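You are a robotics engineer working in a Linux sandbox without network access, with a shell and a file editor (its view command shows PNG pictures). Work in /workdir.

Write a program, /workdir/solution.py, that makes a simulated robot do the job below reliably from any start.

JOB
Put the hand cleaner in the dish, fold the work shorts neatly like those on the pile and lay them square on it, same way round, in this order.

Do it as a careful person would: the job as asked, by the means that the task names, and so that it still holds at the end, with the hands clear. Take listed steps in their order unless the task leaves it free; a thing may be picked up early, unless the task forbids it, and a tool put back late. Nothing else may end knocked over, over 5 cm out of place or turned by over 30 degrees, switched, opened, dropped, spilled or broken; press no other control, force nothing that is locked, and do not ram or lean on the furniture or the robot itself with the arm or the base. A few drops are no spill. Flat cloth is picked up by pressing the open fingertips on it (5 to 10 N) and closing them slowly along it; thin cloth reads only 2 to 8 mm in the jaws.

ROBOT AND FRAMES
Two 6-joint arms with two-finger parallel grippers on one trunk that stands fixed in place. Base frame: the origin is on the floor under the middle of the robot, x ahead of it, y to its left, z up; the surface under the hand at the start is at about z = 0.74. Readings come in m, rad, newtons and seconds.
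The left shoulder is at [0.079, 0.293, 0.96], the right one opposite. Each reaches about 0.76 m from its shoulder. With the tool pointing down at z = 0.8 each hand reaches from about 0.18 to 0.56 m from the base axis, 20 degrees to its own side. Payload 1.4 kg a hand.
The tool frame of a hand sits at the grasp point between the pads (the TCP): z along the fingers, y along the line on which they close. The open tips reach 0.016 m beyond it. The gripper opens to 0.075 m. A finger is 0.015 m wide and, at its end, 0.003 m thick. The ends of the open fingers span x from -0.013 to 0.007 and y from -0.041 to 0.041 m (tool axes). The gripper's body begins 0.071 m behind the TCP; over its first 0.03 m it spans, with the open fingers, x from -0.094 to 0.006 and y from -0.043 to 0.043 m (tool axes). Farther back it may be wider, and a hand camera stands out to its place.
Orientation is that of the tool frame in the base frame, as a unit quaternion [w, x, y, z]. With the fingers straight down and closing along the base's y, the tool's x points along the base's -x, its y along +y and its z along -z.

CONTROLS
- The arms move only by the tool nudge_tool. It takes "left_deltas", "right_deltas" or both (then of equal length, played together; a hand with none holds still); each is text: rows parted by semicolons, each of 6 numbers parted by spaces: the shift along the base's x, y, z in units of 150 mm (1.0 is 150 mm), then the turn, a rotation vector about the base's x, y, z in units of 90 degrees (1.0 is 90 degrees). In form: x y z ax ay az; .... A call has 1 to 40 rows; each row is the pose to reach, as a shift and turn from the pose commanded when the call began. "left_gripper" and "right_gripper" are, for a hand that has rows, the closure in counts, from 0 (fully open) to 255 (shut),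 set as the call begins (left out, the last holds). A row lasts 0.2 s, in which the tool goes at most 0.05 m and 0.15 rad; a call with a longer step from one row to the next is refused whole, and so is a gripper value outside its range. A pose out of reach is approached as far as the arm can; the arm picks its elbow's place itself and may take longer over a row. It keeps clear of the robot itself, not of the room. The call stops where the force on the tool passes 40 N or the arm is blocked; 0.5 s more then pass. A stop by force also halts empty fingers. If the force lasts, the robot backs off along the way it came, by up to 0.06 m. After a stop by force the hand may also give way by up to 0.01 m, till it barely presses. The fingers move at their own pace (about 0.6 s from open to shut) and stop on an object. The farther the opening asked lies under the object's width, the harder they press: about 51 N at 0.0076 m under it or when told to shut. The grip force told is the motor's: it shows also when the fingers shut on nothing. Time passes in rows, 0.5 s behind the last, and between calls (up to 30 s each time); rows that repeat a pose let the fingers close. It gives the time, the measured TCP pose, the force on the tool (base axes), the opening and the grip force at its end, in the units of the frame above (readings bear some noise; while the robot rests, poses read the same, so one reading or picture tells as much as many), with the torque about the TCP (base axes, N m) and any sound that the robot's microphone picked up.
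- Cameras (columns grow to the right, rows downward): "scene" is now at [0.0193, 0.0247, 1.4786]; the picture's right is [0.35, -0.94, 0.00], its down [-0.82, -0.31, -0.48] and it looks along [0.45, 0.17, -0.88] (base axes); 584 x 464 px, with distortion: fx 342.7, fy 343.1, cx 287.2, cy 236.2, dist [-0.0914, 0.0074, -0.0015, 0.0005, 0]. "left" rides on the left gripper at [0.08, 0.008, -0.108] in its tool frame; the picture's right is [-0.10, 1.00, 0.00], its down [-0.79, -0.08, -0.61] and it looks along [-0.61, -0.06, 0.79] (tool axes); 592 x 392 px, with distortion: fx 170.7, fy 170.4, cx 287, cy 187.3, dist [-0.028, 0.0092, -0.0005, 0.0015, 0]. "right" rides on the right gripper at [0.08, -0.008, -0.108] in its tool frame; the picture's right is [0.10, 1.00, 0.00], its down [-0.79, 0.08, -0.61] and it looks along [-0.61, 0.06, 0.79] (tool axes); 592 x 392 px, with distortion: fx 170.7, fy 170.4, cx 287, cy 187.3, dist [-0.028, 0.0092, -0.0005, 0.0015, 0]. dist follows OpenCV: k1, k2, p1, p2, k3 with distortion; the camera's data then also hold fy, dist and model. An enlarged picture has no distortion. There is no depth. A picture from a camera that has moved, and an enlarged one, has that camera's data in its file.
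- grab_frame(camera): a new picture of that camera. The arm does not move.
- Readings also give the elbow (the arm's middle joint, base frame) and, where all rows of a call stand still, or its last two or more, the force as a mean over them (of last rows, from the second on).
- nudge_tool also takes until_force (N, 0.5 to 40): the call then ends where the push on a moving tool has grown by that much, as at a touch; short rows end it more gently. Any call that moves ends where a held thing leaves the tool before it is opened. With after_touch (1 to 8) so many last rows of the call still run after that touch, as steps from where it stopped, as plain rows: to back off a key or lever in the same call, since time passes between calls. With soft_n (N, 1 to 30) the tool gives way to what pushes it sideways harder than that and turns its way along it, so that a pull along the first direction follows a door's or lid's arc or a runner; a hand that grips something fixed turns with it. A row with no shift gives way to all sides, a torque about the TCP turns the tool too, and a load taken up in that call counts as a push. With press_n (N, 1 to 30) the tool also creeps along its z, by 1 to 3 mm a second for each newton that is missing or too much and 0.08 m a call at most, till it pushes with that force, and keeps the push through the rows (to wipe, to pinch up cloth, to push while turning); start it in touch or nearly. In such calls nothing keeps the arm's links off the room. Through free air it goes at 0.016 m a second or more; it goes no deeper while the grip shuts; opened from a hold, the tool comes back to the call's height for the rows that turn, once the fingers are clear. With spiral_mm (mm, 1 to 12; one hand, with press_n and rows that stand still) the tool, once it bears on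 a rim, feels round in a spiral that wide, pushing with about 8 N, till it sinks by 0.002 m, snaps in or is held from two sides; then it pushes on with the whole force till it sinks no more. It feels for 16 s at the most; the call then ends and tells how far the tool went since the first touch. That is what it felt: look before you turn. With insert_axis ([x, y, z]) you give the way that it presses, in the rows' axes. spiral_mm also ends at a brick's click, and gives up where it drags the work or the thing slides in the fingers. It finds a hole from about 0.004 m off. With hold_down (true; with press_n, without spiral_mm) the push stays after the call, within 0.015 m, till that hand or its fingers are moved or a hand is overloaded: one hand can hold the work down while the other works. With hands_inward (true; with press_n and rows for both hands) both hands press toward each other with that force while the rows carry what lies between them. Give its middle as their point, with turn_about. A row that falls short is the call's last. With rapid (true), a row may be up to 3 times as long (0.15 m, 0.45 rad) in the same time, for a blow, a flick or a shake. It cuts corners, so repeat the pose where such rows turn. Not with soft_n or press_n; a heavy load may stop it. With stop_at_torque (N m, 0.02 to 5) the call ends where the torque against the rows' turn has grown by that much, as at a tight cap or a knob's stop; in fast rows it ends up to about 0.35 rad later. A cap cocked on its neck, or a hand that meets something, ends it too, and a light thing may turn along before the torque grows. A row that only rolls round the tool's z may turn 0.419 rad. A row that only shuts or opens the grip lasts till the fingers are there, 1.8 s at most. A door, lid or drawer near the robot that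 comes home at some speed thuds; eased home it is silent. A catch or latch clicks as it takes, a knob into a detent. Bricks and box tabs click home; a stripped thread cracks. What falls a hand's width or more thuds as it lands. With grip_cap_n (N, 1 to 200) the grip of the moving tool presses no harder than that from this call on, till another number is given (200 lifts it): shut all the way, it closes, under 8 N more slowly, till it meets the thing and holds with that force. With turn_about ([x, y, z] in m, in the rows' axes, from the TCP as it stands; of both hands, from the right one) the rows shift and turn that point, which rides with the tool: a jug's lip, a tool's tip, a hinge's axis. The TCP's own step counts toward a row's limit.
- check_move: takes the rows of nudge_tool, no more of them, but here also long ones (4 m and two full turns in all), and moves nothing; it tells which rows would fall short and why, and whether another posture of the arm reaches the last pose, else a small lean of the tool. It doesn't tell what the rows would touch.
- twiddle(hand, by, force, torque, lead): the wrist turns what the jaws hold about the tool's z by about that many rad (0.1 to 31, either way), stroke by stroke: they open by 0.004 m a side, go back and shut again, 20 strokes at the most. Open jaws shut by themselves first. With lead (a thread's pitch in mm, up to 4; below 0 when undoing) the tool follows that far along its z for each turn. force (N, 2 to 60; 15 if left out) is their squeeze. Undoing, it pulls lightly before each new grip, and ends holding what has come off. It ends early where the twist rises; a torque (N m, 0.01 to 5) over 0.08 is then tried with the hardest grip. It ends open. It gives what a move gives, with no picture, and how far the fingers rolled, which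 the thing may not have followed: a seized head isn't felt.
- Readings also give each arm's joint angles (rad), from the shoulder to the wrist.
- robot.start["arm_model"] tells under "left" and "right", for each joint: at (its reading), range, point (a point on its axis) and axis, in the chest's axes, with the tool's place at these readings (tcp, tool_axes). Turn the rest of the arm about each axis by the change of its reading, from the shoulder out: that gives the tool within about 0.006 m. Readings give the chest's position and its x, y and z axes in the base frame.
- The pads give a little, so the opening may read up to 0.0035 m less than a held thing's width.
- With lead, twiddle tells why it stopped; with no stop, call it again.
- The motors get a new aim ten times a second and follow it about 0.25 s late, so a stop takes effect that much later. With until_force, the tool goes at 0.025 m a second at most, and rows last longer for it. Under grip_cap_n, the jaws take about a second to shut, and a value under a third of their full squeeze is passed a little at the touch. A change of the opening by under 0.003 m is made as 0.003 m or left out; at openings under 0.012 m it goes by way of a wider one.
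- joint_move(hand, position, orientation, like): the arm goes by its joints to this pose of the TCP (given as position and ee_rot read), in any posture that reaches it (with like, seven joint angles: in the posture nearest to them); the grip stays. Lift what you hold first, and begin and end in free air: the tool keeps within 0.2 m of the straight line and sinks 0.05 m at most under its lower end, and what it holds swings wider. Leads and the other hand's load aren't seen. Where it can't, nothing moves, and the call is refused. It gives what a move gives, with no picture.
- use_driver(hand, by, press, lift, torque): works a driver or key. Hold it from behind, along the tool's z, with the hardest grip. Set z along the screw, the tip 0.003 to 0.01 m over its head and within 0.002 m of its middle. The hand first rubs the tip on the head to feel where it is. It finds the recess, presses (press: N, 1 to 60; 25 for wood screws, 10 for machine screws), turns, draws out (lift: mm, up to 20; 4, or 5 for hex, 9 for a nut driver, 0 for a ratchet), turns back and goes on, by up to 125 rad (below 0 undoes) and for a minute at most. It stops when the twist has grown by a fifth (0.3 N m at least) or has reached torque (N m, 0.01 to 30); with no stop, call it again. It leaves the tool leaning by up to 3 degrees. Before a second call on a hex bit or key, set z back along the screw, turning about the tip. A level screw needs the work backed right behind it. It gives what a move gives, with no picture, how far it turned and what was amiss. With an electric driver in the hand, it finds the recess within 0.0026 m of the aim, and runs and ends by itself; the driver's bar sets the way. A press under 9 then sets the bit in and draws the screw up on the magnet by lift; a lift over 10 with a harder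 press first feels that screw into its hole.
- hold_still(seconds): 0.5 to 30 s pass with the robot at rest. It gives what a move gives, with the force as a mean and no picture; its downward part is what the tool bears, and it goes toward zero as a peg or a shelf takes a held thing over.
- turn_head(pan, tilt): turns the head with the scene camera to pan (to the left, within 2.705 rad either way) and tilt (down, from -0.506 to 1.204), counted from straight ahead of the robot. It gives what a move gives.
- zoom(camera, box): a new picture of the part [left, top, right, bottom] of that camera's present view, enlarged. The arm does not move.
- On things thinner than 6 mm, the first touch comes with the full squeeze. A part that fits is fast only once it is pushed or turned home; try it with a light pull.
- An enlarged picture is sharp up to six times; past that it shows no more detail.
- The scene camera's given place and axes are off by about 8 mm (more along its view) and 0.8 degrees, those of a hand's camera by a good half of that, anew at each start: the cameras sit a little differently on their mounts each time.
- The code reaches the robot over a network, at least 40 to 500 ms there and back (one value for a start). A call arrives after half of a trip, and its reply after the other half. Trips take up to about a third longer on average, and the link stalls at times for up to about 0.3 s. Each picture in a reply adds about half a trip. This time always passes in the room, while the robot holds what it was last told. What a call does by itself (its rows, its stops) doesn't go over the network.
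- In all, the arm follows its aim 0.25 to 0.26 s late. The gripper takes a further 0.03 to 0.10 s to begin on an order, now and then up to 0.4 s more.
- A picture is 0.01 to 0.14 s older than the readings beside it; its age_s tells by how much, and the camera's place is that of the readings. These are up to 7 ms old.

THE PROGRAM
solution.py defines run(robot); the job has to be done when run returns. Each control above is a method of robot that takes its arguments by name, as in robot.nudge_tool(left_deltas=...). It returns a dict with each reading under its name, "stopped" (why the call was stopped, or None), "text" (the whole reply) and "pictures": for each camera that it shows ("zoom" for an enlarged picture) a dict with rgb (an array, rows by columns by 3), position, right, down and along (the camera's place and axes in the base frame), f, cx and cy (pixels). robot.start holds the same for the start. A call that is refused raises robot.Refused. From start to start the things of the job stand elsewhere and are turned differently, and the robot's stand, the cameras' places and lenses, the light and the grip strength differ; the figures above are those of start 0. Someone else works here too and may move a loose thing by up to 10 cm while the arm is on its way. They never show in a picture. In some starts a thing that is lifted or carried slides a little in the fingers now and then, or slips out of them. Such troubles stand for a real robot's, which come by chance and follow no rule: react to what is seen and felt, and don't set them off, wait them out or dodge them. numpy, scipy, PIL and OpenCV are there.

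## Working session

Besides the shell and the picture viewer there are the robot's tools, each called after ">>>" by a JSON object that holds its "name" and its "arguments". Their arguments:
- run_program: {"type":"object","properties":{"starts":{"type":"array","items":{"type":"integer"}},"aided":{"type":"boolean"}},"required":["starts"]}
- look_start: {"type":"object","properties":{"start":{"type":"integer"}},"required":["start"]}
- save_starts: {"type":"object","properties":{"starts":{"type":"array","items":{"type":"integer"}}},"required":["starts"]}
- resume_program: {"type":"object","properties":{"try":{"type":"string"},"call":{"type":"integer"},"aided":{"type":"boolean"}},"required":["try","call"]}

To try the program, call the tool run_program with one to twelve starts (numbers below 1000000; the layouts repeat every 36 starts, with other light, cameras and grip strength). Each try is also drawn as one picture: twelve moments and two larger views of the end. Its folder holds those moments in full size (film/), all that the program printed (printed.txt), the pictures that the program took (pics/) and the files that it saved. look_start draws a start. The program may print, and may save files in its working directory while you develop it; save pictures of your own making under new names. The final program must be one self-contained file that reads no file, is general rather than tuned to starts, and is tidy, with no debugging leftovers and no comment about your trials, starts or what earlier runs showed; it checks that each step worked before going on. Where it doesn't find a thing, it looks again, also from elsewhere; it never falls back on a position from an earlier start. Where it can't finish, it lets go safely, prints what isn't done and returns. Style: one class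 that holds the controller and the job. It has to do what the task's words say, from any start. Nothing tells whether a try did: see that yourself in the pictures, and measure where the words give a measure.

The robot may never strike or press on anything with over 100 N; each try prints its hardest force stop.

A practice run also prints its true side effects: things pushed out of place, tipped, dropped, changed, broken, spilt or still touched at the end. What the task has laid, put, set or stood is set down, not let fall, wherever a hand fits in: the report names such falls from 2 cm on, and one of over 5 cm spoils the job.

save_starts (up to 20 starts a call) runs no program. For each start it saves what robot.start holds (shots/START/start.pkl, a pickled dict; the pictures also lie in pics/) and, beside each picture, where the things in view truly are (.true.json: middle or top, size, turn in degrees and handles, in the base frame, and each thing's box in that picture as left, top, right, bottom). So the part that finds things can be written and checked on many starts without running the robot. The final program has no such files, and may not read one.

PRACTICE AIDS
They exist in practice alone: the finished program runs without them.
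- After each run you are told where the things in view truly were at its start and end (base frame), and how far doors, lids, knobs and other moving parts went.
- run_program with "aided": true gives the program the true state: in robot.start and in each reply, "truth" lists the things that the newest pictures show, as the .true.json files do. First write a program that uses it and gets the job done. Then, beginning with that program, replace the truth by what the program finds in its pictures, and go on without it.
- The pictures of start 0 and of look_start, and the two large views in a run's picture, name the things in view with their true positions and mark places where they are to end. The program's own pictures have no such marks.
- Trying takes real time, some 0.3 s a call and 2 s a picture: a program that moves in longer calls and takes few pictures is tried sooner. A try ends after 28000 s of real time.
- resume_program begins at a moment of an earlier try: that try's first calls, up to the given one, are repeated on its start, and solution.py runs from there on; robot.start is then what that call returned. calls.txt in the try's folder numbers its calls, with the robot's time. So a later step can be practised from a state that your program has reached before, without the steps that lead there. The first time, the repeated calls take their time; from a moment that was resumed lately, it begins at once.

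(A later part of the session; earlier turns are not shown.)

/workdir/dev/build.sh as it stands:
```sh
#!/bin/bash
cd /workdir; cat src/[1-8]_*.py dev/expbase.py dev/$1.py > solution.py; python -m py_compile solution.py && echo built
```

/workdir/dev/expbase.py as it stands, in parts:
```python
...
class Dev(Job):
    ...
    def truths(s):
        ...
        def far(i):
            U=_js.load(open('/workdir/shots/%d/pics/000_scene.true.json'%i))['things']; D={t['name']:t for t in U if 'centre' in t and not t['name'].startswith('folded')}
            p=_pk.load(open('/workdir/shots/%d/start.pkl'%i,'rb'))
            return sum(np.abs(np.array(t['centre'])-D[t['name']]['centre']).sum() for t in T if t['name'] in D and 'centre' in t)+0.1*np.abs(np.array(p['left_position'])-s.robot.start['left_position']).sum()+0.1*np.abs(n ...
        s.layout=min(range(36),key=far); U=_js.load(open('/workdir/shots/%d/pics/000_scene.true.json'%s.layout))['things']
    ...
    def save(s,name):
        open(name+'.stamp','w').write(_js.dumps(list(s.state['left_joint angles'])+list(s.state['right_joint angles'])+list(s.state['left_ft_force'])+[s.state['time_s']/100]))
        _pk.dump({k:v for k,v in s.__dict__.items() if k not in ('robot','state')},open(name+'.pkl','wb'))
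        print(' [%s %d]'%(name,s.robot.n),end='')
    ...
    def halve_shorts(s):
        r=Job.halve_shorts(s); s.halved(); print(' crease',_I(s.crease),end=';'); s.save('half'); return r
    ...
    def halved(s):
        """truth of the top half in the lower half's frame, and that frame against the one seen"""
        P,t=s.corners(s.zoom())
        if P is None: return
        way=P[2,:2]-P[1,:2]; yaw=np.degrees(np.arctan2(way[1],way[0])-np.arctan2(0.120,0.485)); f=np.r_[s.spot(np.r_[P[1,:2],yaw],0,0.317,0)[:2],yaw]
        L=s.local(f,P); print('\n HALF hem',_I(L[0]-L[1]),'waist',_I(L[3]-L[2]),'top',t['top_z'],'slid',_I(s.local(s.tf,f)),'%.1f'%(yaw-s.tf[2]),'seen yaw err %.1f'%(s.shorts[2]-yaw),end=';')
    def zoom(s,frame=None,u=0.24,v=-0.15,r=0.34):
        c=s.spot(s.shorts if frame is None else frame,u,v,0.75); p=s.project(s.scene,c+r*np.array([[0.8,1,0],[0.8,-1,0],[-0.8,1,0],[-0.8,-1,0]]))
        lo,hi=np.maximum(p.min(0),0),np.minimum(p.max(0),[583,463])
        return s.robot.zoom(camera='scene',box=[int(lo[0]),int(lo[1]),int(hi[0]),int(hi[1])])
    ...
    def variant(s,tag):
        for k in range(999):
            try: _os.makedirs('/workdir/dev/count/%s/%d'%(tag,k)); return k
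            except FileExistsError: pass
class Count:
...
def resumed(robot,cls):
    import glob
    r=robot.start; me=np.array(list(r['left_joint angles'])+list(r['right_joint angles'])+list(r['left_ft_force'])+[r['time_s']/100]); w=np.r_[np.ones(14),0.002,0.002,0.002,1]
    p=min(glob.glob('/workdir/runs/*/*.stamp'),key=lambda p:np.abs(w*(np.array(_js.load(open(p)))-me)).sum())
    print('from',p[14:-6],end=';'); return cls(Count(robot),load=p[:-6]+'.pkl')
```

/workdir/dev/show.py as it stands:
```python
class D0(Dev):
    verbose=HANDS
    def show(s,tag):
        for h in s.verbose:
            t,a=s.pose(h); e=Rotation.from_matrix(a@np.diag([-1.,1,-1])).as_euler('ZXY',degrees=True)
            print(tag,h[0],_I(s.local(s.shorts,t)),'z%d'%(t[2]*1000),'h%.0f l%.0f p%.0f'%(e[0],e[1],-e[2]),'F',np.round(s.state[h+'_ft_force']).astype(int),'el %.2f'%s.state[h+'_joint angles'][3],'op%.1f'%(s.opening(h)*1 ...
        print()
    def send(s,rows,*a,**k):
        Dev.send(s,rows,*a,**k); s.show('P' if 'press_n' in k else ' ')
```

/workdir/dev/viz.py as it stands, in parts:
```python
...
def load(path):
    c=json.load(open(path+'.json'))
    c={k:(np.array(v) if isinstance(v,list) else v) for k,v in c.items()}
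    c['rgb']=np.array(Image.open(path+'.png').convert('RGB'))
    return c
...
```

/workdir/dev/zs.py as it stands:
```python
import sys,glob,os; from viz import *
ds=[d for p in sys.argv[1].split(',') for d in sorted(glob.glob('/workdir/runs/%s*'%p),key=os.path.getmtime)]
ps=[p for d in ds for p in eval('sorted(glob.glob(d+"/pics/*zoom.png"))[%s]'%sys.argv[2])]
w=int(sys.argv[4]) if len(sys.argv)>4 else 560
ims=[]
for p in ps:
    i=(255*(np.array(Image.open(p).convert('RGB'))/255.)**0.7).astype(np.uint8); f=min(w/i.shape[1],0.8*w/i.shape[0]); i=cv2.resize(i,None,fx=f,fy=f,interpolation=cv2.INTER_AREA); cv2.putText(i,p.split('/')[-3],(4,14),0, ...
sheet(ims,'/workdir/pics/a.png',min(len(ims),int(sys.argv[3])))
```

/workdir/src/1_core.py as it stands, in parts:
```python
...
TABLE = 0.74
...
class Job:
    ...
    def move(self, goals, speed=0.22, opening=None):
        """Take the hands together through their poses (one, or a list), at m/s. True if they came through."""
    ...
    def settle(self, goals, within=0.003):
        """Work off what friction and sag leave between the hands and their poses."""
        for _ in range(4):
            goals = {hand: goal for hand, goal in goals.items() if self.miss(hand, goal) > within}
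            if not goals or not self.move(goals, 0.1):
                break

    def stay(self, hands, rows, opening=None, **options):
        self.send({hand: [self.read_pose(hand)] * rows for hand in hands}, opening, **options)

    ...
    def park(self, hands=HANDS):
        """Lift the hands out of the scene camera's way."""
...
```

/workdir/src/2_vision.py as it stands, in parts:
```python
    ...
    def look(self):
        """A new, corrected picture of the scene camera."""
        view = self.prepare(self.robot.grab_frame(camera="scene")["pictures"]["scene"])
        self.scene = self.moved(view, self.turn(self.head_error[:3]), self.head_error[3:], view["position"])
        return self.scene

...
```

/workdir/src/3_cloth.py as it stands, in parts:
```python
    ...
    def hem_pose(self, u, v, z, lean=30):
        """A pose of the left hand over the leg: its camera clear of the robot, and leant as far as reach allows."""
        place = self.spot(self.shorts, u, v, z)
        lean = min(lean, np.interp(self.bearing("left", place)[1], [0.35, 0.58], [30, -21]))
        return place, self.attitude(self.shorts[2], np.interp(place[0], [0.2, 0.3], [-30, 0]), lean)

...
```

View /workdir/pics/a.png

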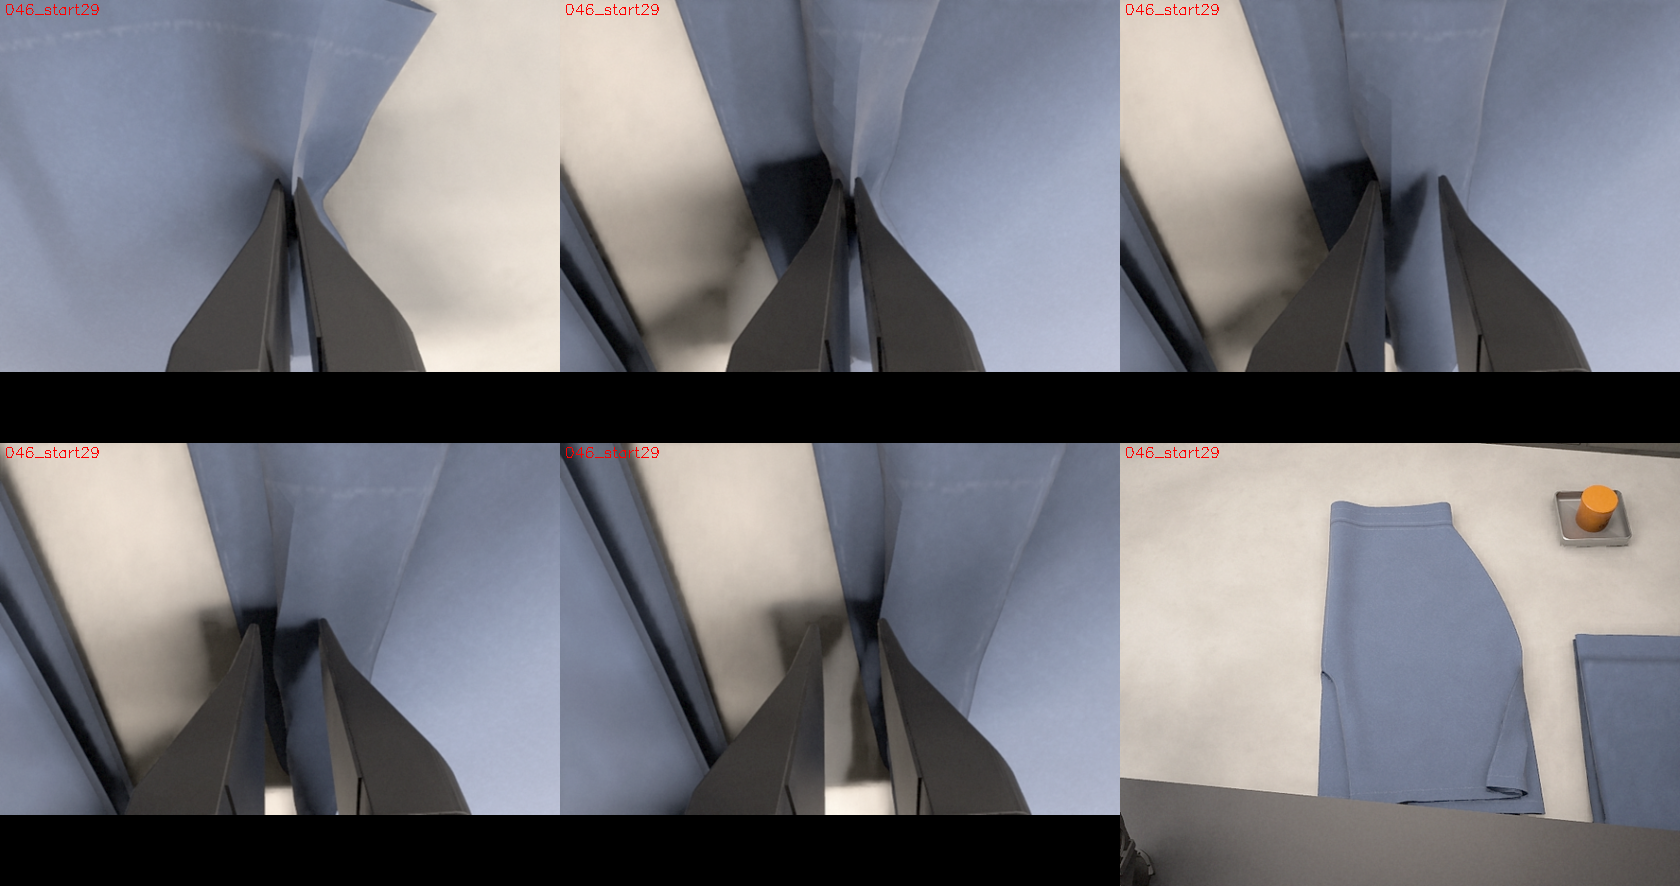

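```bash
cd /workdir/dev; for f in e1 e2 e3 e4 e5 e6 e7 e9; do echo "== $f"; head -c 1100 $f.py; echo; done; ls count
```

```text
== e1
def prof(s):
    s.look(); s.map_cloth(0.012); print('   sides',(s.sides(s.shorts,s.shorts_mask,[0.03,0.2,0.35,0.4,0.43])*1000).round().tolist())
def run(robot):
    s=Dev(robot); s.cloth(robot.start)
    u,hh,ln,b=0.04,0.075,30,0.10
    op,f=0.038,8
    print('variant',u,hh,ln,b, s.survey())
    a=s.shorts[2]; w=s.half_width(u); ins=op/2+0.007
    g=s.spot(s.shorts,u,w-ins,CLOTH_TOP); tw=0
    goal={'left':(g,s.attitude(a+tw))}
    s.move({'left':[(np.array([0.38,0.36,1.0]),s.attitude(0,25)),(goal['left'][0]+0.08*UP+[0.03,0,0],goal['left'][1])]})
    for k in range(3):
        s.hover(goal,op)
        o=s.pinch(goal,f)[0]; print(o)
        if 0.0012<o: break
    s.save('pinched')
    def pose(uu,v,z,lean):
        p=s.spot(s.shorts,uu,v,z); return p,s.attitude(a+tw,np.interp(p[0],[0.22,0.28],[-22,0]),lean)
    path=[pose(u+b*np.sin(th),(w-ins)*np.cos(th),0.757+hh*np.sin(th),ln*min(1,th/0.8)) for th in np.radians([30,45,60,90,120,140])]
    s.move({'left':path},0.15)
    end=-(w-0.028) if s.opening('left')>0.0024 else -(w+0.0)
    s.move({'left':pose(u+0.005,end,0.768,ln)},0.1); s.no
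== e2
def run(robot):
    s=Dev(robot); s.cloth(robot.start)
    V=[(0.055,0.02,0.028),(0.055,0.02,0.08),(0.05,0.025,0.08),(0.05,0.025,0.028),(0.05,0.04,0.028),(0.05,0.04,0.08)][s.key([7,31,17,4,34,25])]
    print('variant',V, s.survey()); s.flip_half(*V)
    c=s.find_halved_shorts(); print('crease',(np.polyval(c,[0,0.2,0.48])*1000).round(),s.shorts.round(3)); s.cloth(s.zoom())
    s.save('f0')

== e3
def tr(s,name):
    t=[t for t in s.robot.last.get('truth',[]) if t['name']==name]
    return t[0] if t else None
class Spy:
    def __init__(s,r): s.r=r; s.start=r.start; s.Refused=r.Refused; s.last=r.start; s.log=[]
    def __getattr__(s,k):
        f=getattr(s.r,k)
        def g(**kw):
            o=f(**kw)
            if k=='grab_frame':
                s.last=o; s.log.append(o); _pk.dump(s.log,open('log.pkl','wb'))
            return o
        return g
def run(robot):
    robot=Spy(robot); s=Dev(robot)
    print(s.survey()); d=tr(s,'dish'); dish=np.array(d.get('top',d.get('centre'))); dish[2]=DISH_FLOOR
    foot=s.find_jar(s.scene,PILE_TOP,1e-4); print(foot,tr(s,'hand cleaner')['centre'])
    b,dist=s.bearing('right',dish); pitch=np.interp(dist,[0.52,0.6,0.70],[25,33,52])
    s.move({'right':(np.array([0.38,-0.31,1.02]),s.attitude(0,30))})
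    s.take_jar(foot,pitch); s.note('grip',['right'])
    s.rise(['right'],0.02,0.08)
    tip,axes=s.pose('right'); f=s.find_jar(s.peer('right'),tip[2]-0.03,0.03); off=axes.T@(f-tip); print('off',off.round(4),tr(s,'hand cleaner'))
    axes=s.at
== e4
def run(robot):
    s=Dev(Count(robot)); s.cloth(robot.start); s.survey()
    print('jar',s.put_jar_in_dish()); s.truepile(); s.save('jar')
    s.flip_half(); c=s.find_halved_shorts(); print('crease',(np.polyval(c,[0,0.2,0.48])*1000).round()); s.cloth(s.zoom()); s.save('half')
    s.take_up(); s.save('held'); s.lay(); s.save('laid')
    s.stay(HANDS,2,0.03); s.rise(HANDS,0.08)
    s.move({'left':(np.array([0.38,0.1,0.95]),s.attitude(-50,20)),'right':(s.pose('right')[0]+[0.1,0.03,0.08],s.attitude(0.5*s.headings['right'],10))}); s.park(); s.result()

== e5
import os
class D(Dev):
    def snap(s,u):
        s.zoom(s.pile,0.16,-0.14,0.3); 
        if u==0: s.result(0)
def run(robot):
    st=[4,17][Dev.key.__get__(type('X',(),{'robot':robot})())([4,17]) or 0] if 0 else START
    s=D(Count(robot,CALL),load='/workdir/runs/%s/half.pkl'%TRY); s.truepile(st)
    c=s.find_halved_shorts(); rim=np.polyval(c,FOLD_AT)-FOLD_ROLL
    s.take_up(); s.save('held'); s.lay(rim); s.save('laid')
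    s.stay(HANDS,2,0.03); s.rise(HANDS,0.08)
    s.move({'left':(np.array([0.38,0.1,0.95]),s.attitude(-50,20)),'right':(s.pose('right')[0]+[0.1,0.03,0.08],s.attitude(-45,10))}); s.park(); s.result()
START,CALL,TRY=17,45,'027_start17'

== e6
class D(Dev):
    def snap(s,u):
        if u=='flip': s.peer('left'); s.look()
def run(robot):
    s=D(Count(robot)); s.survey()
    V=[(0.055,0.010,12),(0.075,0.010,12),(0.05,-0.01,10),(0.055,0.010,12),(0.075,0.010,12),(0.05,-0.01,10)][s.variant('a')%6]
    print('layout',s.layout,V,'jar',s.put_jar_in_dish(),end=''); s.save('jar')
    s.flip_half(*V); c=s.find_halved_shorts(); s.halved(); print(' crease',_I(np.polyval(c,[0.2,0.48])),end=''); s.save('half')
    s.take_up(); s.save('held'); s.lay(np.polyval(c,FOLD_AT)-FOLD_ROLL)
    s.stay(HANDS,2,0.03); s.rise(HANDS,0.08)
    s.move({'left':(np.array([0.38,0.1,0.95]),s.attitude(-50,20)),'right':(s.pose('right')[0]+[0.1,0.03,0.08],s.attitude(-45,10))}); s.park(); s.result()

== e7
class D(Dev):
    def log(s,tag):
        r=s.robot.grab_frame(camera='scene'); P,t=s.corners(r); s.look()
        m=s.top_view(s.scene,s.blue(s.scene),CLOTH_TOP+0.008)>0.5
        m=s.blobs(m&(s.local(s.shorts,GRID)[...,0]>0.36)&(np.abs(s.local(s.shorts,GRID)[...,1]+0.08)<0.2),1)[0]
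        far=np.percentile(s.local(s.shorts,GRID[m])[:,0],95); l,r=s.sides(s.shorts,m,far-np.array([0.02,0.03]))
        if P is None: print(' notruth'); return
        L=s.local(s.tf,P); print('\n',tag,'hand',_I(s.local(s.shorts,s.pose('left')[0])),'z%d'%(s.pose('left')[0][2]*1000),'hem',_I(L[0]-L[1]),'waist',_I(L[3]-L[2]),'low',_I(L[1]-[0,-0.317]),'/',_I(L[2]-[0.479,-0.196]),'seen',_I([far,l.mean(),r.mean(),(l-r).mean()]),end='')
    def flip(s,u,high,opening=0.048,margin=0.01,force=12,extra=0.01):
        yaw = s.shorts[2]; middle = s.half_width(u) - margin - opening / 2; end = middle - opening / 2 + extra
        def carry(u, v, z, lean):
            place = s.spot(s.shorts, u, v, z)
            return place, s.attitude(yaw, np.interp(place[0], [0.2, 0.28], [-28, 0]), lean)
        over = s.gauge({"le
== e9
class D(Dev):
    def rows(s,hand,poses):
        tip,ax=s.read_pose(hand)
        return '; '.join(' '.join('%.5f'%v for v in np.r_[(t-tip-TIP*(a-ax)[:,2])/0.15,s.between(ax,a)/(np.pi/2)]) for t,a in poses)
    def limit(s,hand,y,pitch,lean,other,z=0.788,heading=-90):
        X=np.arange(0.24,0.165,-0.004)
        rows=[(np.array([x,y,z]),s.attitude(heading,pitch,lean)) for x in X]
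        kw={hand+'_deltas':s.rows(hand,rows)}
        r=s.robot.check_move(**kw)['text']; m=re.search(r'\(row (\d+): ([^;]*);',r)
        if not m: return ' - '
        k=int(m.group(1)); return '%d%s'%(244-4*(k-1),{'t':'b'}.get(m.group(2)[0],m.group(2)[0]) if 'body' in m.group(2) else 'r')
def run(robot):
    s=D(Count(robot)); s.park()
    s.move({'left':[(np.array([0.38,0.3,1.0]),s.attitude(0,25)),(np.array([0.33,-0.1,0.9]),s.attitude(-90,20)),(np.array([0.25,-0.2,0.84]),s.attitude(-90,20))]},opening=0.0)
    for y in (-0.165,-0.205,-0.245):
        for pitch in (15,22,30,40):
            print('left alone',y,pitch,' '.join(s.limit('left',y,pitch,lean,None) for lean in (0,-10,-17,-25,-33)))
    s.move(
a
b
```

```bash
cd /workdir/runs; grep -l "(0.05, -0.01" */printed.txt; for f in $(grep -l "0.0[57]5\?, -\?0.01, 1[02])" */printed.txt); do echo $f; cut -c1-420 $f | head -4; done
```

```text
030_start10/printed.txt
030_start5/printed.txt
030_start0/printed.txt
layout 0 (0.055, 0.01, 12) jar True saved jar 29
 loc l 0.99 10 -2 5; loc l 1.00 4 1 5; loc r 0.83 5 -3 -1; loc l 0.98 4 2 1; hover 49 276 z757 op55.1; pinch 52 276 z743 op7.5; laid 29 -251 z765 op3.7;
 HALF hem 19 11 waist 2 33 top 0.769 slid -25 -1 -0.1 seen yaw err 0.7; crease 5 16 saved half 56
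 hover 198 -40 z762 op75.1 | 201 -260 z765 op74.8; pinch 210 -38 z748 op8.5 | 210 -242 z747 op7.1; saved held 63
030_start10/printed.txt
layout 10 (0.05, -0.01, 10) jar True saved jar 27
 loc l 1.00 6 -6 0; loc l 1.00 4 -15 2; loc r 1.00 1 -17 1; loc l 0.95 15 -20 0; hover 50 300 z758 op50.0; pinch 51 300 z747 op2.4; laid 34 -279 z768 op2.4;
 HALF hem 3 37 waist -11 16 top 0.771 slid -19 -9 2.0 seen yaw err -0.2; crease 13 13 saved half 53
 hover 201 -40 z763 op75.0 | 201 -259 z762 op75.0; pinch 211 -39 z747 op10.0 | 216 -239 z745 op3.4; saved held 60
030_start17/printed.txt
layout 17 (0.075, 0.01, 12) jar True saved jar 28
 loc l 0.98 19 7 5; loc l 0.97 22 6 4; loc r 1.00 12 7 1; loc l 0.98 18 12 2; hover 50 264 z760 op75.0; pinch 44 264 z757 op4.1; laid 25 -232 z766 op4.1;
 HALF hem 13 81 waist -5 36 top 0.778 slid -25 5 0.0 seen yaw err 0.8; crease 1 18 saved half 54
 hover 200 -39 z764 op75.0 | 198 -260 z764 op74.9; pinch 208 -44 z747 op7.4 | 205 -248 z744 op6.9; saved held 60
030_start25/printed.txt
layout 25 (0.075, 0.01, 12) jar True saved jar 60
 loc l 1.00 -9 -15 5; loc l 0.99 -12 -5 1; loc r 0.96 -21 -4 5; loc l 0.90 -14 -7 0; hover 49 264 z757 op75.0; pinch 53 263 z747 op4.3; laid 31 -234 z768 op4.2;
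 HALF hem 13 22 waist 2 34 top 0.769 slid -28 3 1.0 seen yaw err 0.2; crease 13 24 saved half 86
 hover 201 -41 z764 op74.7 | 199 -260 z760 op75.0; pinch 208 -41 z743 op6.6 | 213 -250 z749 op9.0; saved held 97
030_start32/printed.txt
layout 32 (0.055, 0.01, 12) jar True saved jar 26
 loc l 0.99 -4 -3 -1; loc l 0.99 2 -1 5; loc r 1.00 -5 0 2; loc l 1.00 2 9 2; hover 49 275 z757 op55.1; pinch 50 272 z752 op3.6; laid 29 -254 z766 op3.3;
 HALF hem 18 5 waist 1 29 top 0.766 slid -30 -12 1.0 seen yaw err 0.4; crease 5 16 saved half 53
 hover 201 -38 z765 op74.9 | 200 -259 z765 op74.9; pinch 200 -37 z757 op7.3 | 212 -244 z746 op6.6; saved held 59
030_start5/printed.txt
layout 5 (0.05, -0.01, 10) jar True saved jar 26
 loc l 1.00 6 0 1; loc l 0.99 6 8 7; loc r 1.00 5 6 -2; loc l 1.00 5 18 2; hover 49 297 z757 op50.1; pinch 49 294 z756 op2.4; laid 29 -283 z765 op2.4;
 HALF hem 9 36 waist -7 23 top 0.767 slid -18 -7 0.8 seen yaw err 0.7; crease 9 14 saved half 52
 hover 200 -39 z765 op75.0 | 199 -260 z761 op75.0; pinch 210 -42 z751 op7.8 | 212 -250 z746 op7.8; saved held 62
```

```bash
cd /workdir/dev; ls ../runs/030_start5/pics | tr '\n' ' '; grep -n "def flip_half" -A42 src_030/3_cloth.py | cut -c1-170; python zs.py 030 0:1 3
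```

```text
000_left.json 000_left.png 000_right.json 000_right.png 000_scene.json 000_scene.png 003_scene.json 003_scene.png 006_right.json 006_right.png 009_right.json 009_right.png 011_right.json 011_right.png 014_right.json 014_right.png 019_right.json 019_right.png 030_scene.json 030_scene.png 032_left.json 032_left.png 037_left.json 037_left.png 038_right.json 038_right.png 043_left.json 043_left.png 055_left.json 055_left.png 056_scene.json 056_scene.png 061_scene.json 061_scene.png 062_zoom.json 062_zoom.png 094_scene.json 094_scene.png 098_scene.json 098_scene.png 112_scene.json 112_scene.png 126_scene.json 126_scene.png 140_scene.json 140_scene.png 152_zoom.json 152_zoom.png 89:    def flip_half(self, opening=0.038, margin=0.007, force=8, u=0.05, back=0.02, extra=0.005):
90-        """Peel the left half over by its hem corner, low and in a bow towards the waist, so that this rolls along."""
91-        yaw = self.shorts[2]
92-        middle = self.half_width(u) - margin - opening / 2
93-        end = middle - opening / 2 + extra
94-
95-        def carry(u, v, z, lean):
96-            place = self.spot(self.shorts, u, v, z)
97-            return place, self.attitude(yaw, np.interp(place[0], [0.2, 0.28], [-28, 0]), lean)
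98-
99-        over = self.gauge({"left": carry(0.1, -end, CLOTH_TOP + 0.01, 30)})
100-        self.recall({"right": (self.shift["left"], self.skew["right"])})
101-        self.across = self.gauge(self.fold_grips())
102-        self.park(["right"])
103-        grip = {"left": (self.spot(self.shorts, u, middle, CLOTH_TOP), self.attitude(yaw))}
104-        for _ in range(4):
105-            self.approach(grip)
106-            self.locate("left")
107-            if self.pinch(grip, opening, force)[0] > HOLDS:
108-                break
109-        else:
110-            return False
111-        bow = [carry(u + 0.1 * np.sin(angle), middle * np.cos(angle), TABLE + 0.017 + 0.075 * np.sin(angle),
112-                     min(30, 38 * angle)) for angle in np.radians([30, 45, 60, 90, 120, 140])]
113-        self.move({"left": bow}, 0.15)
114-        self.recall(over)
115-        last = carry(u - back, -end, TABLE + 0.028, 30)
116-        self.move({"left": [carry(u + 0.015, -end, TABLE + 0.04, 30), last]}, 0.1)
117-        self.settle({"left": last}, 0.005)
118-        self.note("laid", ["left"])
119-        self.snap("flip")
120-        held = self.opening("left") > HOLDS
121-        self.let_go(["left"], np.array([0.02, -0.02, 0]))
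122-        self.park()
123-        return held
124-
125-    def fold_grips(self):
126-        """The poses in which the hands pinch the halved shorts where they are to be folded across."""
127-        return {hand: (self.spot(self.shorts, FOLD_AT, v, CLOTH_TOP + 0.006), self.attitude(self.shorts[2] - 90, pitch))
128-                for hand, v, pitch in (("left", -0.04, 8), ("right", -0.26, 0))}
129-
130-    def take_up(self, opening=WIDE, force=12):
131-        self.recall(self.across)
```

View /workdir/pics/a.png

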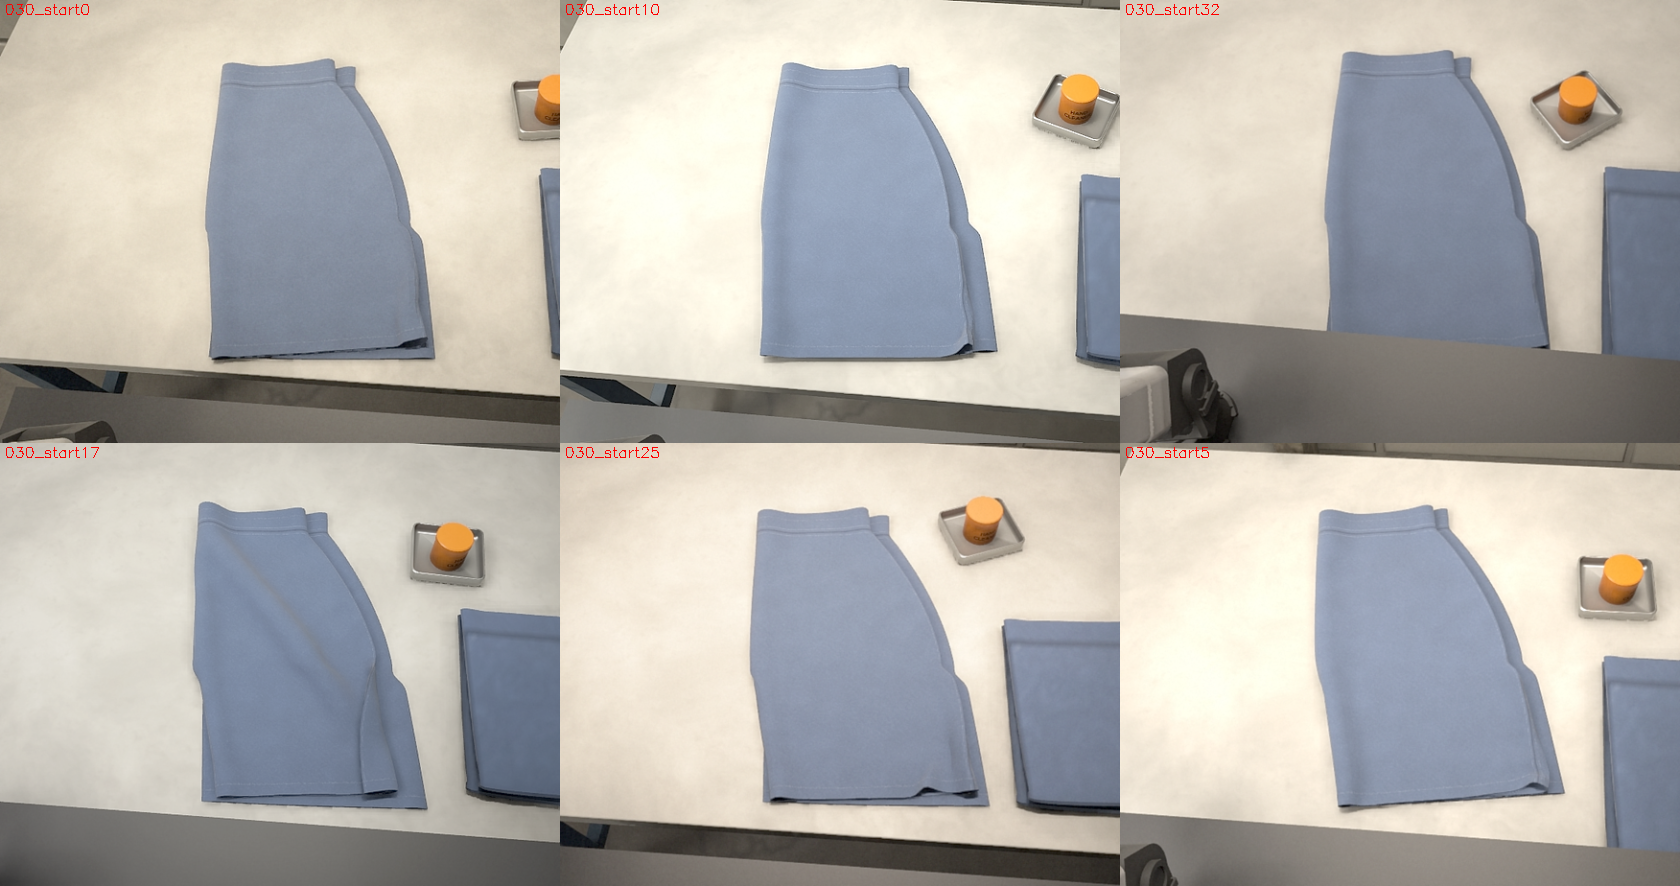

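```bash
cd /workdir; cat dev/show.py > dev/e11.py; cat >> dev/e11.py <<'E'
class Stop(Exception): pass
class D(Dev):
    def smooth_hem(s,u,v):
        s.uv=(u,v); s.save('over'); raise Stop
def run(robot):
    T=robot.start['truth']
    import glob
    c=np.array([t for t in T if 'own_corners' in t][0]['own_corners'])[:2,:2].mean(0)
    far=lambda p:np.abs(_pk.load(open(p,'rb'))['shorts'][:2]-c).sum()
    s=D(Count(robot),load=min(glob.glob('/workdir/runs/040_*/jar.pkl'),key=far)); print(s.layout)
    try: s.halve_shorts()
    except Stop: pass
E
dev/build.sh e11
cat dev/show.py > dev/e12.py; cat >> dev/e12.py <<'E'
class D(D0):
    verbose=['left']
    def shot(s):
        s.robot.zoom(camera='left',box=[167,90,407,250])
def run(robot):
    s=resumed(robot,D); u,v=s.uv
    V=[(0.012,0.012,0.018,0.045,0.04),(0.0,0.012,0.018,0.045,0.04),(0.015,0.028,0.018,0.045,0.05),(0.012,0.012,0.018,0.045,0.016)]
    slack,z,op,out,z2=V[s.variant('c')%len(V)]; print(slack,z,op,out,z2)
    P=lambda dv,z,du=0:s.hem_pose(u+du,v+dv,TABLE+z)
    s.move({'left':P(slack,z)},0.06); s.settle({'left':P(slack,z)},0.005); s.shot()
    s.stay(['left'],2,op); s.shot()
    s.move({'left':P(slack-out/2,(z+z2)/2)},0.08); s.shot()
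    s.move({'left':[P(slack-out,z2),P(slack-out-0.015,z2+0.03),P(-0.05,0.11,0.05)]},0.08); s.verbose=[]
    D.send=Dev.send; s.park(); s.look(); s.halved()
E
```

```text
built
```

>>> {"name": "resume_program", "arguments": {"try": "040_start29", "call": 29, "aided": true}}

```text
start 29: the program ran to its end; ended at 81 s after 22 calls; force stops 0; side effects: work shorts is still touched; picture: runs/047_start29/film.png
truly, at the start (base frame, m): hand cleaner middle [0.314, -0.305, 0.798], turned -86.0 degrees; dish top [0.666, -0.213, 0.744], turned -82.0 degrees; blue work shorts middle [0.418, 0.19, 0.743], its own corners (two of the hem, then the upper outer ends) [[0.164, 0.494, 0.746], [0.197, -0.139, 0.746], [0.67, 0.004, 0.747], [0.649, 0.397, 0.751]], the middle of its top edge [0.66, 0.202, 0.742], 100% lying open; folded blue shorts middle [0.321, -0.348, 0.764], turned -84.0 degrees; folded blue shorts middle [0.303, -0.349, 0.748], turned -87.0 degrees; dish middle [0.666, -0.213, 0.75], turned -82.0 degrees
truly, at the end (base frame, m): hand cleaner middle [0.667, -0.215, 0.77], turned -26.0 degrees; dish top [0.666, -0.213, 0.744], turned -82.0 degrees; blue work shorts middle [0.421, 0.048, 0.746], its own corners (two of the hem, then the upper outer ends) [[0.221, -0.05, 0.757], [0.193, -0.14, 0.742], [0.661, 0.011, 0.744], [0.67, 0.028, 0.756]], the middle of its top edge [0.644, 0.207, 0.751], 51% lying open; folded blue shorts middle [0.303, -0.349, 0.748], turned -87.0 degrees; folded blue shorts middle [0.321, -0.348, 0.764], turned -84.0 degrees; dish middle [0.666, -0.213, 0.75], turned -82.0 degrees
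29
 new0; pinch 3.5; rims 3 -189 u95; [over 22]
```

>>> {"name": "resume_program", "arguments": {"try": "040_start28", "call": 26, "aided": true}}

```text
start 28: the program ran to its end; ended at 72 s after 23 calls; force stops 0; side effects: work shorts is still touched; picture: runs/048_start28/film.png
truly, at the start (base frame, m): hand cleaner middle [0.365, -0.35, 0.798], turned -90.0 degrees; blue work shorts middle [0.468, 0.14, 0.743], its own corners (two of the hem, then the upper outer ends) [[0.214, 0.444, 0.746], [0.247, -0.189, 0.746], [0.72, -0.046, 0.747], [0.699, 0.347, 0.751]], the middle of its top edge [0.71, 0.152, 0.742], 100% lying open; folded blue shorts middle [0.369, -0.394, 0.764], turned -89.0 degrees; folded blue shorts middle [0.349, -0.397, 0.748], turned -91.0 degrees; dish middle [0.629, -0.354, 0.75], turned -67.0 degrees
truly, at the end (base frame, m): hand cleaner middle [0.632, -0.357, 0.77], turned -60.0 degrees; dish top [0.629, -0.354, 0.744], turned -67.0 degrees; blue work shorts middle [0.471, -0.004, 0.747], its own corners (two of the hem, then the upper outer ends) [[0.277, -0.101, 0.759], [0.242, -0.189, 0.742], [0.71, -0.038, 0.744], [0.719, -0.03, 0.757]], the middle of its top edge [0.694, 0.155, 0.753], 50% lying open; folded blue shorts middle [0.349, -0.397, 0.748], turned -91.0 degrees; folded blue shorts middle [0.369, -0.394, 0.764], turned -89.0 degrees; dish middle [0.629, -0.354, 0.75], turned -67.0 degrees
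28
 new0; pinch 3.5; rims 10 -187 u97; rims 0 -189 u83; [over 23]
```

```bash
cd /workdir; dev/build.sh e12; tail -3 runs/047_start29/calls.txt | cut -c1-100; tail -2 runs/048_start28/calls.txt | cut -c1-100
```

```text
built
49 79.5 s nudge_tool
50 79.7 s grab_frame
51 81.1 s nudge_tool
48 70.8 s grab_frame
49 72.0 s nudge_tool
```

>>> {"name": "resume_program", "arguments": {"try": "047_start29", "call": 51, "aided": true}}

```text
start 29: the program ran to its end; ended at 96 s after 12 calls; force stops 0; side effects: none; picture: runs/049_start29/film.png
truly, at the start (base frame, m): hand cleaner middle [0.314, -0.305, 0.798], turned -86.0 degrees; dish top [0.666, -0.213, 0.744], turned -82.0 degrees; blue work shorts middle [0.418, 0.19, 0.743], its own corners (two of the hem, then the upper outer ends) [[0.164, 0.494, 0.746], [0.197, -0.139, 0.746], [0.67, 0.004, 0.747], [0.649, 0.397, 0.751]], the middle of its top edge [0.66, 0.202, 0.742], 100% lying open; folded blue shorts middle [0.321, -0.348, 0.764], turned -84.0 degrees; folded blue shorts middle [0.303, -0.349, 0.748], turned -87.0 degrees; dish middle [0.666, -0.213, 0.75], turned -82.0 degrees
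truly, at the end (base frame, m): hand cleaner middle [0.667, -0.215, 0.77], turned -26.0 degrees; dish top [0.666, -0.213, 0.744], turned -82.0 degrees; blue work shorts middle [0.422, 0.046, 0.745], its own corners (two of the hem, then the upper outer ends) [[0.232, -0.169, 0.751], [0.192, -0.14, 0.742], [0.661, 0.011, 0.744], [0.67, 0.027, 0.756]], the middle of its top edge [0.644, 0.207, 0.751], 53% lying open
from 047_start29/over;0.012 0.012 0.018 0.045 0.04
  l 95 -260 z761 h2 l10 p-6 F [ 4 -6  4] el 0.87 op3.2 | 
  l 94 -252 z756 h2 l12 p-6 F [ 3 -5  6] el 0.89 op3.2 | 
  l 95 -253 z756 h2 l12 p-6 F [ 2 -4  7] el 0.89 op3.2 | 
  l 94 -254 z760 h2 l11 p-6 F [ 2 -2  1] el 0.89 op18.2 | 
  l 95 -259 z752 h3 l10 p-5 F [-1  3  3] el 0.90 op18.2 | 
  l 140 -315 z826 h3 l-6 p0 F [-4  4 -2] el 0.75 op18.2 | 

 HALF hem 38 -32 waist 10 15 top 0.767 slid -10 -1 1.2 seen yaw err -1.5;
```

>>> {"name": "resume_program", "arguments": {"try": "047_start29", "call": 51, "aided": true}}

```text
start 29: the program ran to its end; ended at 98 s after 14 calls; force stops 0; side effects: none; picture: runs/050_start29/film.png
truly, at the start (base frame, m): hand cleaner middle [0.314, -0.305, 0.798], turned -86.0 degrees; dish top [0.666, -0.213, 0.744], turned -82.0 degrees; blue work shorts middle [0.418, 0.19, 0.743], its own corners (two of the hem, then the upper outer ends) [[0.164, 0.494, 0.746], [0.197, -0.139, 0.746], [0.67, 0.004, 0.747], [0.649, 0.397, 0.751]], the middle of its top edge [0.66, 0.202, 0.742], 100% lying open; folded blue shorts middle [0.321, -0.348, 0.764], turned -84.0 degrees; folded blue shorts middle [0.303, -0.349, 0.748], turned -87.0 degrees; dish middle [0.666, -0.213, 0.75], turned -82.0 degrees
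truly, at the end (base frame, m): hand cleaner middle [0.667, -0.215, 0.77], turned -26.0 degrees; dish top [0.666, -0.213, 0.744], turned -82.0 degrees; blue work shorts middle [0.424, 0.039, 0.746], its own corners (two of the hem, then the upper outer ends) [[0.243, -0.184, 0.755], [0.207, -0.158, 0.742], [0.663, 0.013, 0.744], [0.671, 0.027, 0.755]], the middle of its top edge [0.641, 0.207, 0.753], 53% lying open
from 047_start29/over;0.0 0.012 0.018 0.045 0.04
  l 95 -268 z761 h2 l8 p-5 F [ 1 -2  4] el 0.86 op3.2 | 
  l 95 -267 z759 h2 l9 p-5 F [-2  3  7] el 0.87 op3.2 | 
  l 95 -267 z758 h2 l9 p-5 F [-3  6  7] el 0.86 op3.2 | 
  l 92 -265 z757 h2 l9 p-6 F [ 1 -2  7] el 0.87 op3.2 | 
  l 91 -262 z751 h2 l10 p-6 F [ 1 -3 10] el 0.88 op3.2 | 
 ! 7 left hand out of reach, approached as far as the arm can: row 1 (row 1: the arm can't take that pose from this posture; 
  l 89 -262 z757 h2 l10 p-7 F [-1  2  0] el 0.88 op18.2 | 
  l 92 -266 z749 h2 l7 p-7 F [0 0 9] el 0.95 op18.6 | 
  l 148 -320 z818 h3 l-8 p2 F [  9 -12   0] el 0.80 op18.2 | 

 HALF hem 33 -30 waist 10 13 top 0.769 slid -11 -20 3.9 seen yaw err -4.2;
```

>>> {"name": "resume_program", "arguments": {"try": "047_start29", "call": 51, "aided": true}}

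```text
start 29: the program ran to its end; ended at 94 s after 11 calls; force stops 0; side effects: none; picture: runs/051_start29/film.png
truly, at the start (base frame, m): hand cleaner middle [0.314, -0.305, 0.798], turned -86.0 degrees; dish top [0.666, -0.213, 0.744], turned -82.0 degrees; blue work shorts middle [0.418, 0.19, 0.743], its own corners (two of the hem, then the upper outer ends) [[0.164, 0.494, 0.746], [0.197, -0.139, 0.746], [0.67, 0.004, 0.747], [0.649, 0.397, 0.751]], the middle of its top edge [0.66, 0.202, 0.742], 100% lying open; folded blue shorts middle [0.321, -0.348, 0.764], turned -84.0 degrees; folded blue shorts middle [0.303, -0.349, 0.748], turned -87.0 degrees; dish middle [0.666, -0.213, 0.75], turned -82.0 degrees
truly, at the end (base frame, m): hand cleaner middle [0.667, -0.215, 0.77], turned -26.0 degrees; dish top [0.666, -0.213, 0.744], turned -82.0 degrees; blue work shorts middle [0.422, 0.046, 0.745], its own corners (two of the hem, then the upper outer ends) [[0.229, -0.169, 0.752], [0.193, -0.14, 0.742], [0.661, 0.011, 0.744], [0.67, 0.027, 0.755]], the middle of its top edge [0.644, 0.207, 0.751], 53% lying open
from 047_start29/over;0.015 0.028 0.018 0.045 0.05
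  l 92 -249 z763 h2 l12 p-7 F [0 0 0] el 0.87 op3.2 | 
  l 92 -248 z764 h2 l13 p-6 F [ 1 -1  1] el 0.88 op3.2 | 
  l 93 -248 z764 h2 l13 p-6 F [ 3 -4 -1] el 0.88 op18.2 | 
  l 98 -265 z774 h2 l9 p-5 F [-2  6  0] el 0.84 op18.2 | 
  l 142 -317 z849 h3 l-7 p1 F [  7 -10   1] el 0.70 op18.2 | 

 HALF hem 34 -31 waist 10 15 top 0.766 slid -10 -1 1.2 seen yaw err -1.5;
```

```bash
cd /workdir/dev; python zs.py 049,051 : 4 440
```

```text
(no output)
```

View /workdir/pics/a.png

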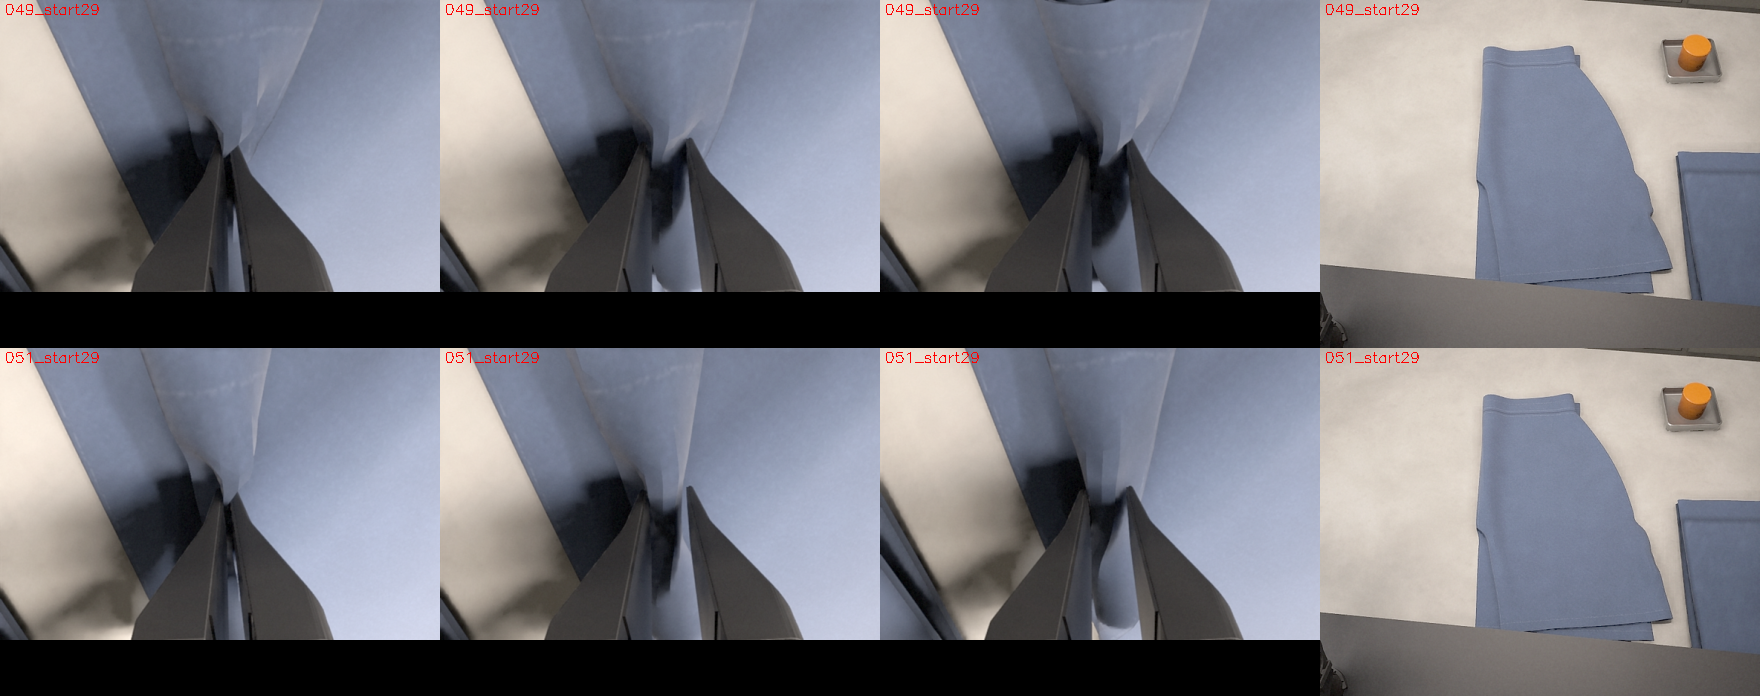

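```bash
cd /workdir; cat dev/show.py > dev/e13.py; cat >> dev/e13.py <<'E'
def run(robot):
    s=D0(Count(robot),load='/workdir/runs/040_start28/jar.pkl'); s.show('at'); print(s.state['left_joint angles'],s.state['left_elbow'],s.state['left_position'])
    for k in range(6):
        for sg in (1,-1):
            row=np.zeros(6); row[k]=sg*(0.2 if k<3 else 0.08)
            t=s.robot.check_move(left_deltas=' '.join('%.4f'%v for v in row))['text']; print(k,sg,t[:150].replace('\n',' / '))
E
dev/build.sh e13
```

```text
built
```

>>> {"name": "resume_program", "arguments": {"try": "040_start28", "call": 118}}

```text
start 28: the program ran to its end; ended at 135 s after 12 calls; force stops 0; side effects: work shorts is still touched; picture: runs/052_start28/film.png
truly, at the start (base frame, m): hand cleaner middle [0.365, -0.35, 0.798], turned -90.0 degrees; blue work shorts middle [0.468, 0.14, 0.743], its own corners (two of the hem, then the upper outer ends) [[0.214, 0.444, 0.746], [0.247, -0.189, 0.746], [0.72, -0.046, 0.747], [0.699, 0.347, 0.751]], the middle of its top edge [0.71, 0.152, 0.742], 100% lying open; folded blue shorts middle [0.369, -0.394, 0.764], turned -89.0 degrees; folded blue shorts middle [0.349, -0.397, 0.748], turned -91.0 degrees; dish middle [0.629, -0.354, 0.75], turned -67.0 degrees
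truly, at the end (base frame, m): hand cleaner middle [0.632, -0.357, 0.77], turned -60.0 degrees; dish top [0.629, -0.354, 0.744], turned -67.0 degrees; blue work shorts middle [0.476, 0.012, 0.748], its own corners (two of the hem, then the upper outer ends) [[0.325, -0.056, 0.769], [0.245, -0.187, 0.742], [0.712, -0.038, 0.745], [0.707, -0.012, 0.756]], the middle of its top edge [0.699, 0.16, 0.745], 52% lying open; folded blue shorts middle [0.349, -0.397, 0.748], turned -91.0 degrees; folded blue shorts middle [0.369, -0.394, 0.764], turned -89.0 degrees; dish middle [0.629, -0.354, 0.75], turned -67.0 degrees
at l 99 -250 z800 h4 l30 p71 F [ 0 -5 -2] el 1.09 op28.5 | at r 162 -477 z1192 h-11 l4 p68 F [ 0 -1  0] el 1.70 op74.9 | 
[1.325, 1.154, 0.0, 1.091, 0.85, 2.861, 0.967] [0.1241, 0.047, 1.067] [0.3207, -0.1219, 0.8054]
0 1 every row is in reach
0 -1 left hand would fall short: row 1 (row 1: the arm would meet the robot's body; short by 0.03 m and 0.0 rad; no clear posture reaches the last pose fro
1 1 every row is in reach
1 -1 every row is in reach
2 1 left hand would fall short: row 1 (row 1: the arm would meet the robot's body; short by 0.03 m and 0.0 rad; no clear posture reaches the last pose fro
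2 -1 left hand would fall short: row 1 (row 1: the arm would meet the robot's body; short by 0.019 m and 0.0 rad; no clear posture reaches the last pose fr
3 1 left hand would fall short: row 1 (row 1: the arm would meet the robot's body; short by 0.0 m and 0.122 rad; no clear posture reaches the last pose fr
3 -1 every row is in reach
4 1 left hand would fall short: row 1 (row 1: the arm would meet the robot's body; short by 0.0 m and 0.122 rad; no clear posture reaches the last pose fr
4 -1 left hand would fall short: row 1 (row 1: the arm would meet the robot's body; short by 0.0 m and 0.07 rad; no clear posture reaches the last pose fro
5 1 left hand would fall short: row 1 (row 1: the arm would meet the robot's body; short by 0.0 m and 0.087 rad; another posture of the arm reaches the la
5 -1 every row is in reach
```

```bash
cd /workdir/dev; python zs.py 040_start5,040_start20,040_start29 -2: 2 640
```

```text
(no output)
```

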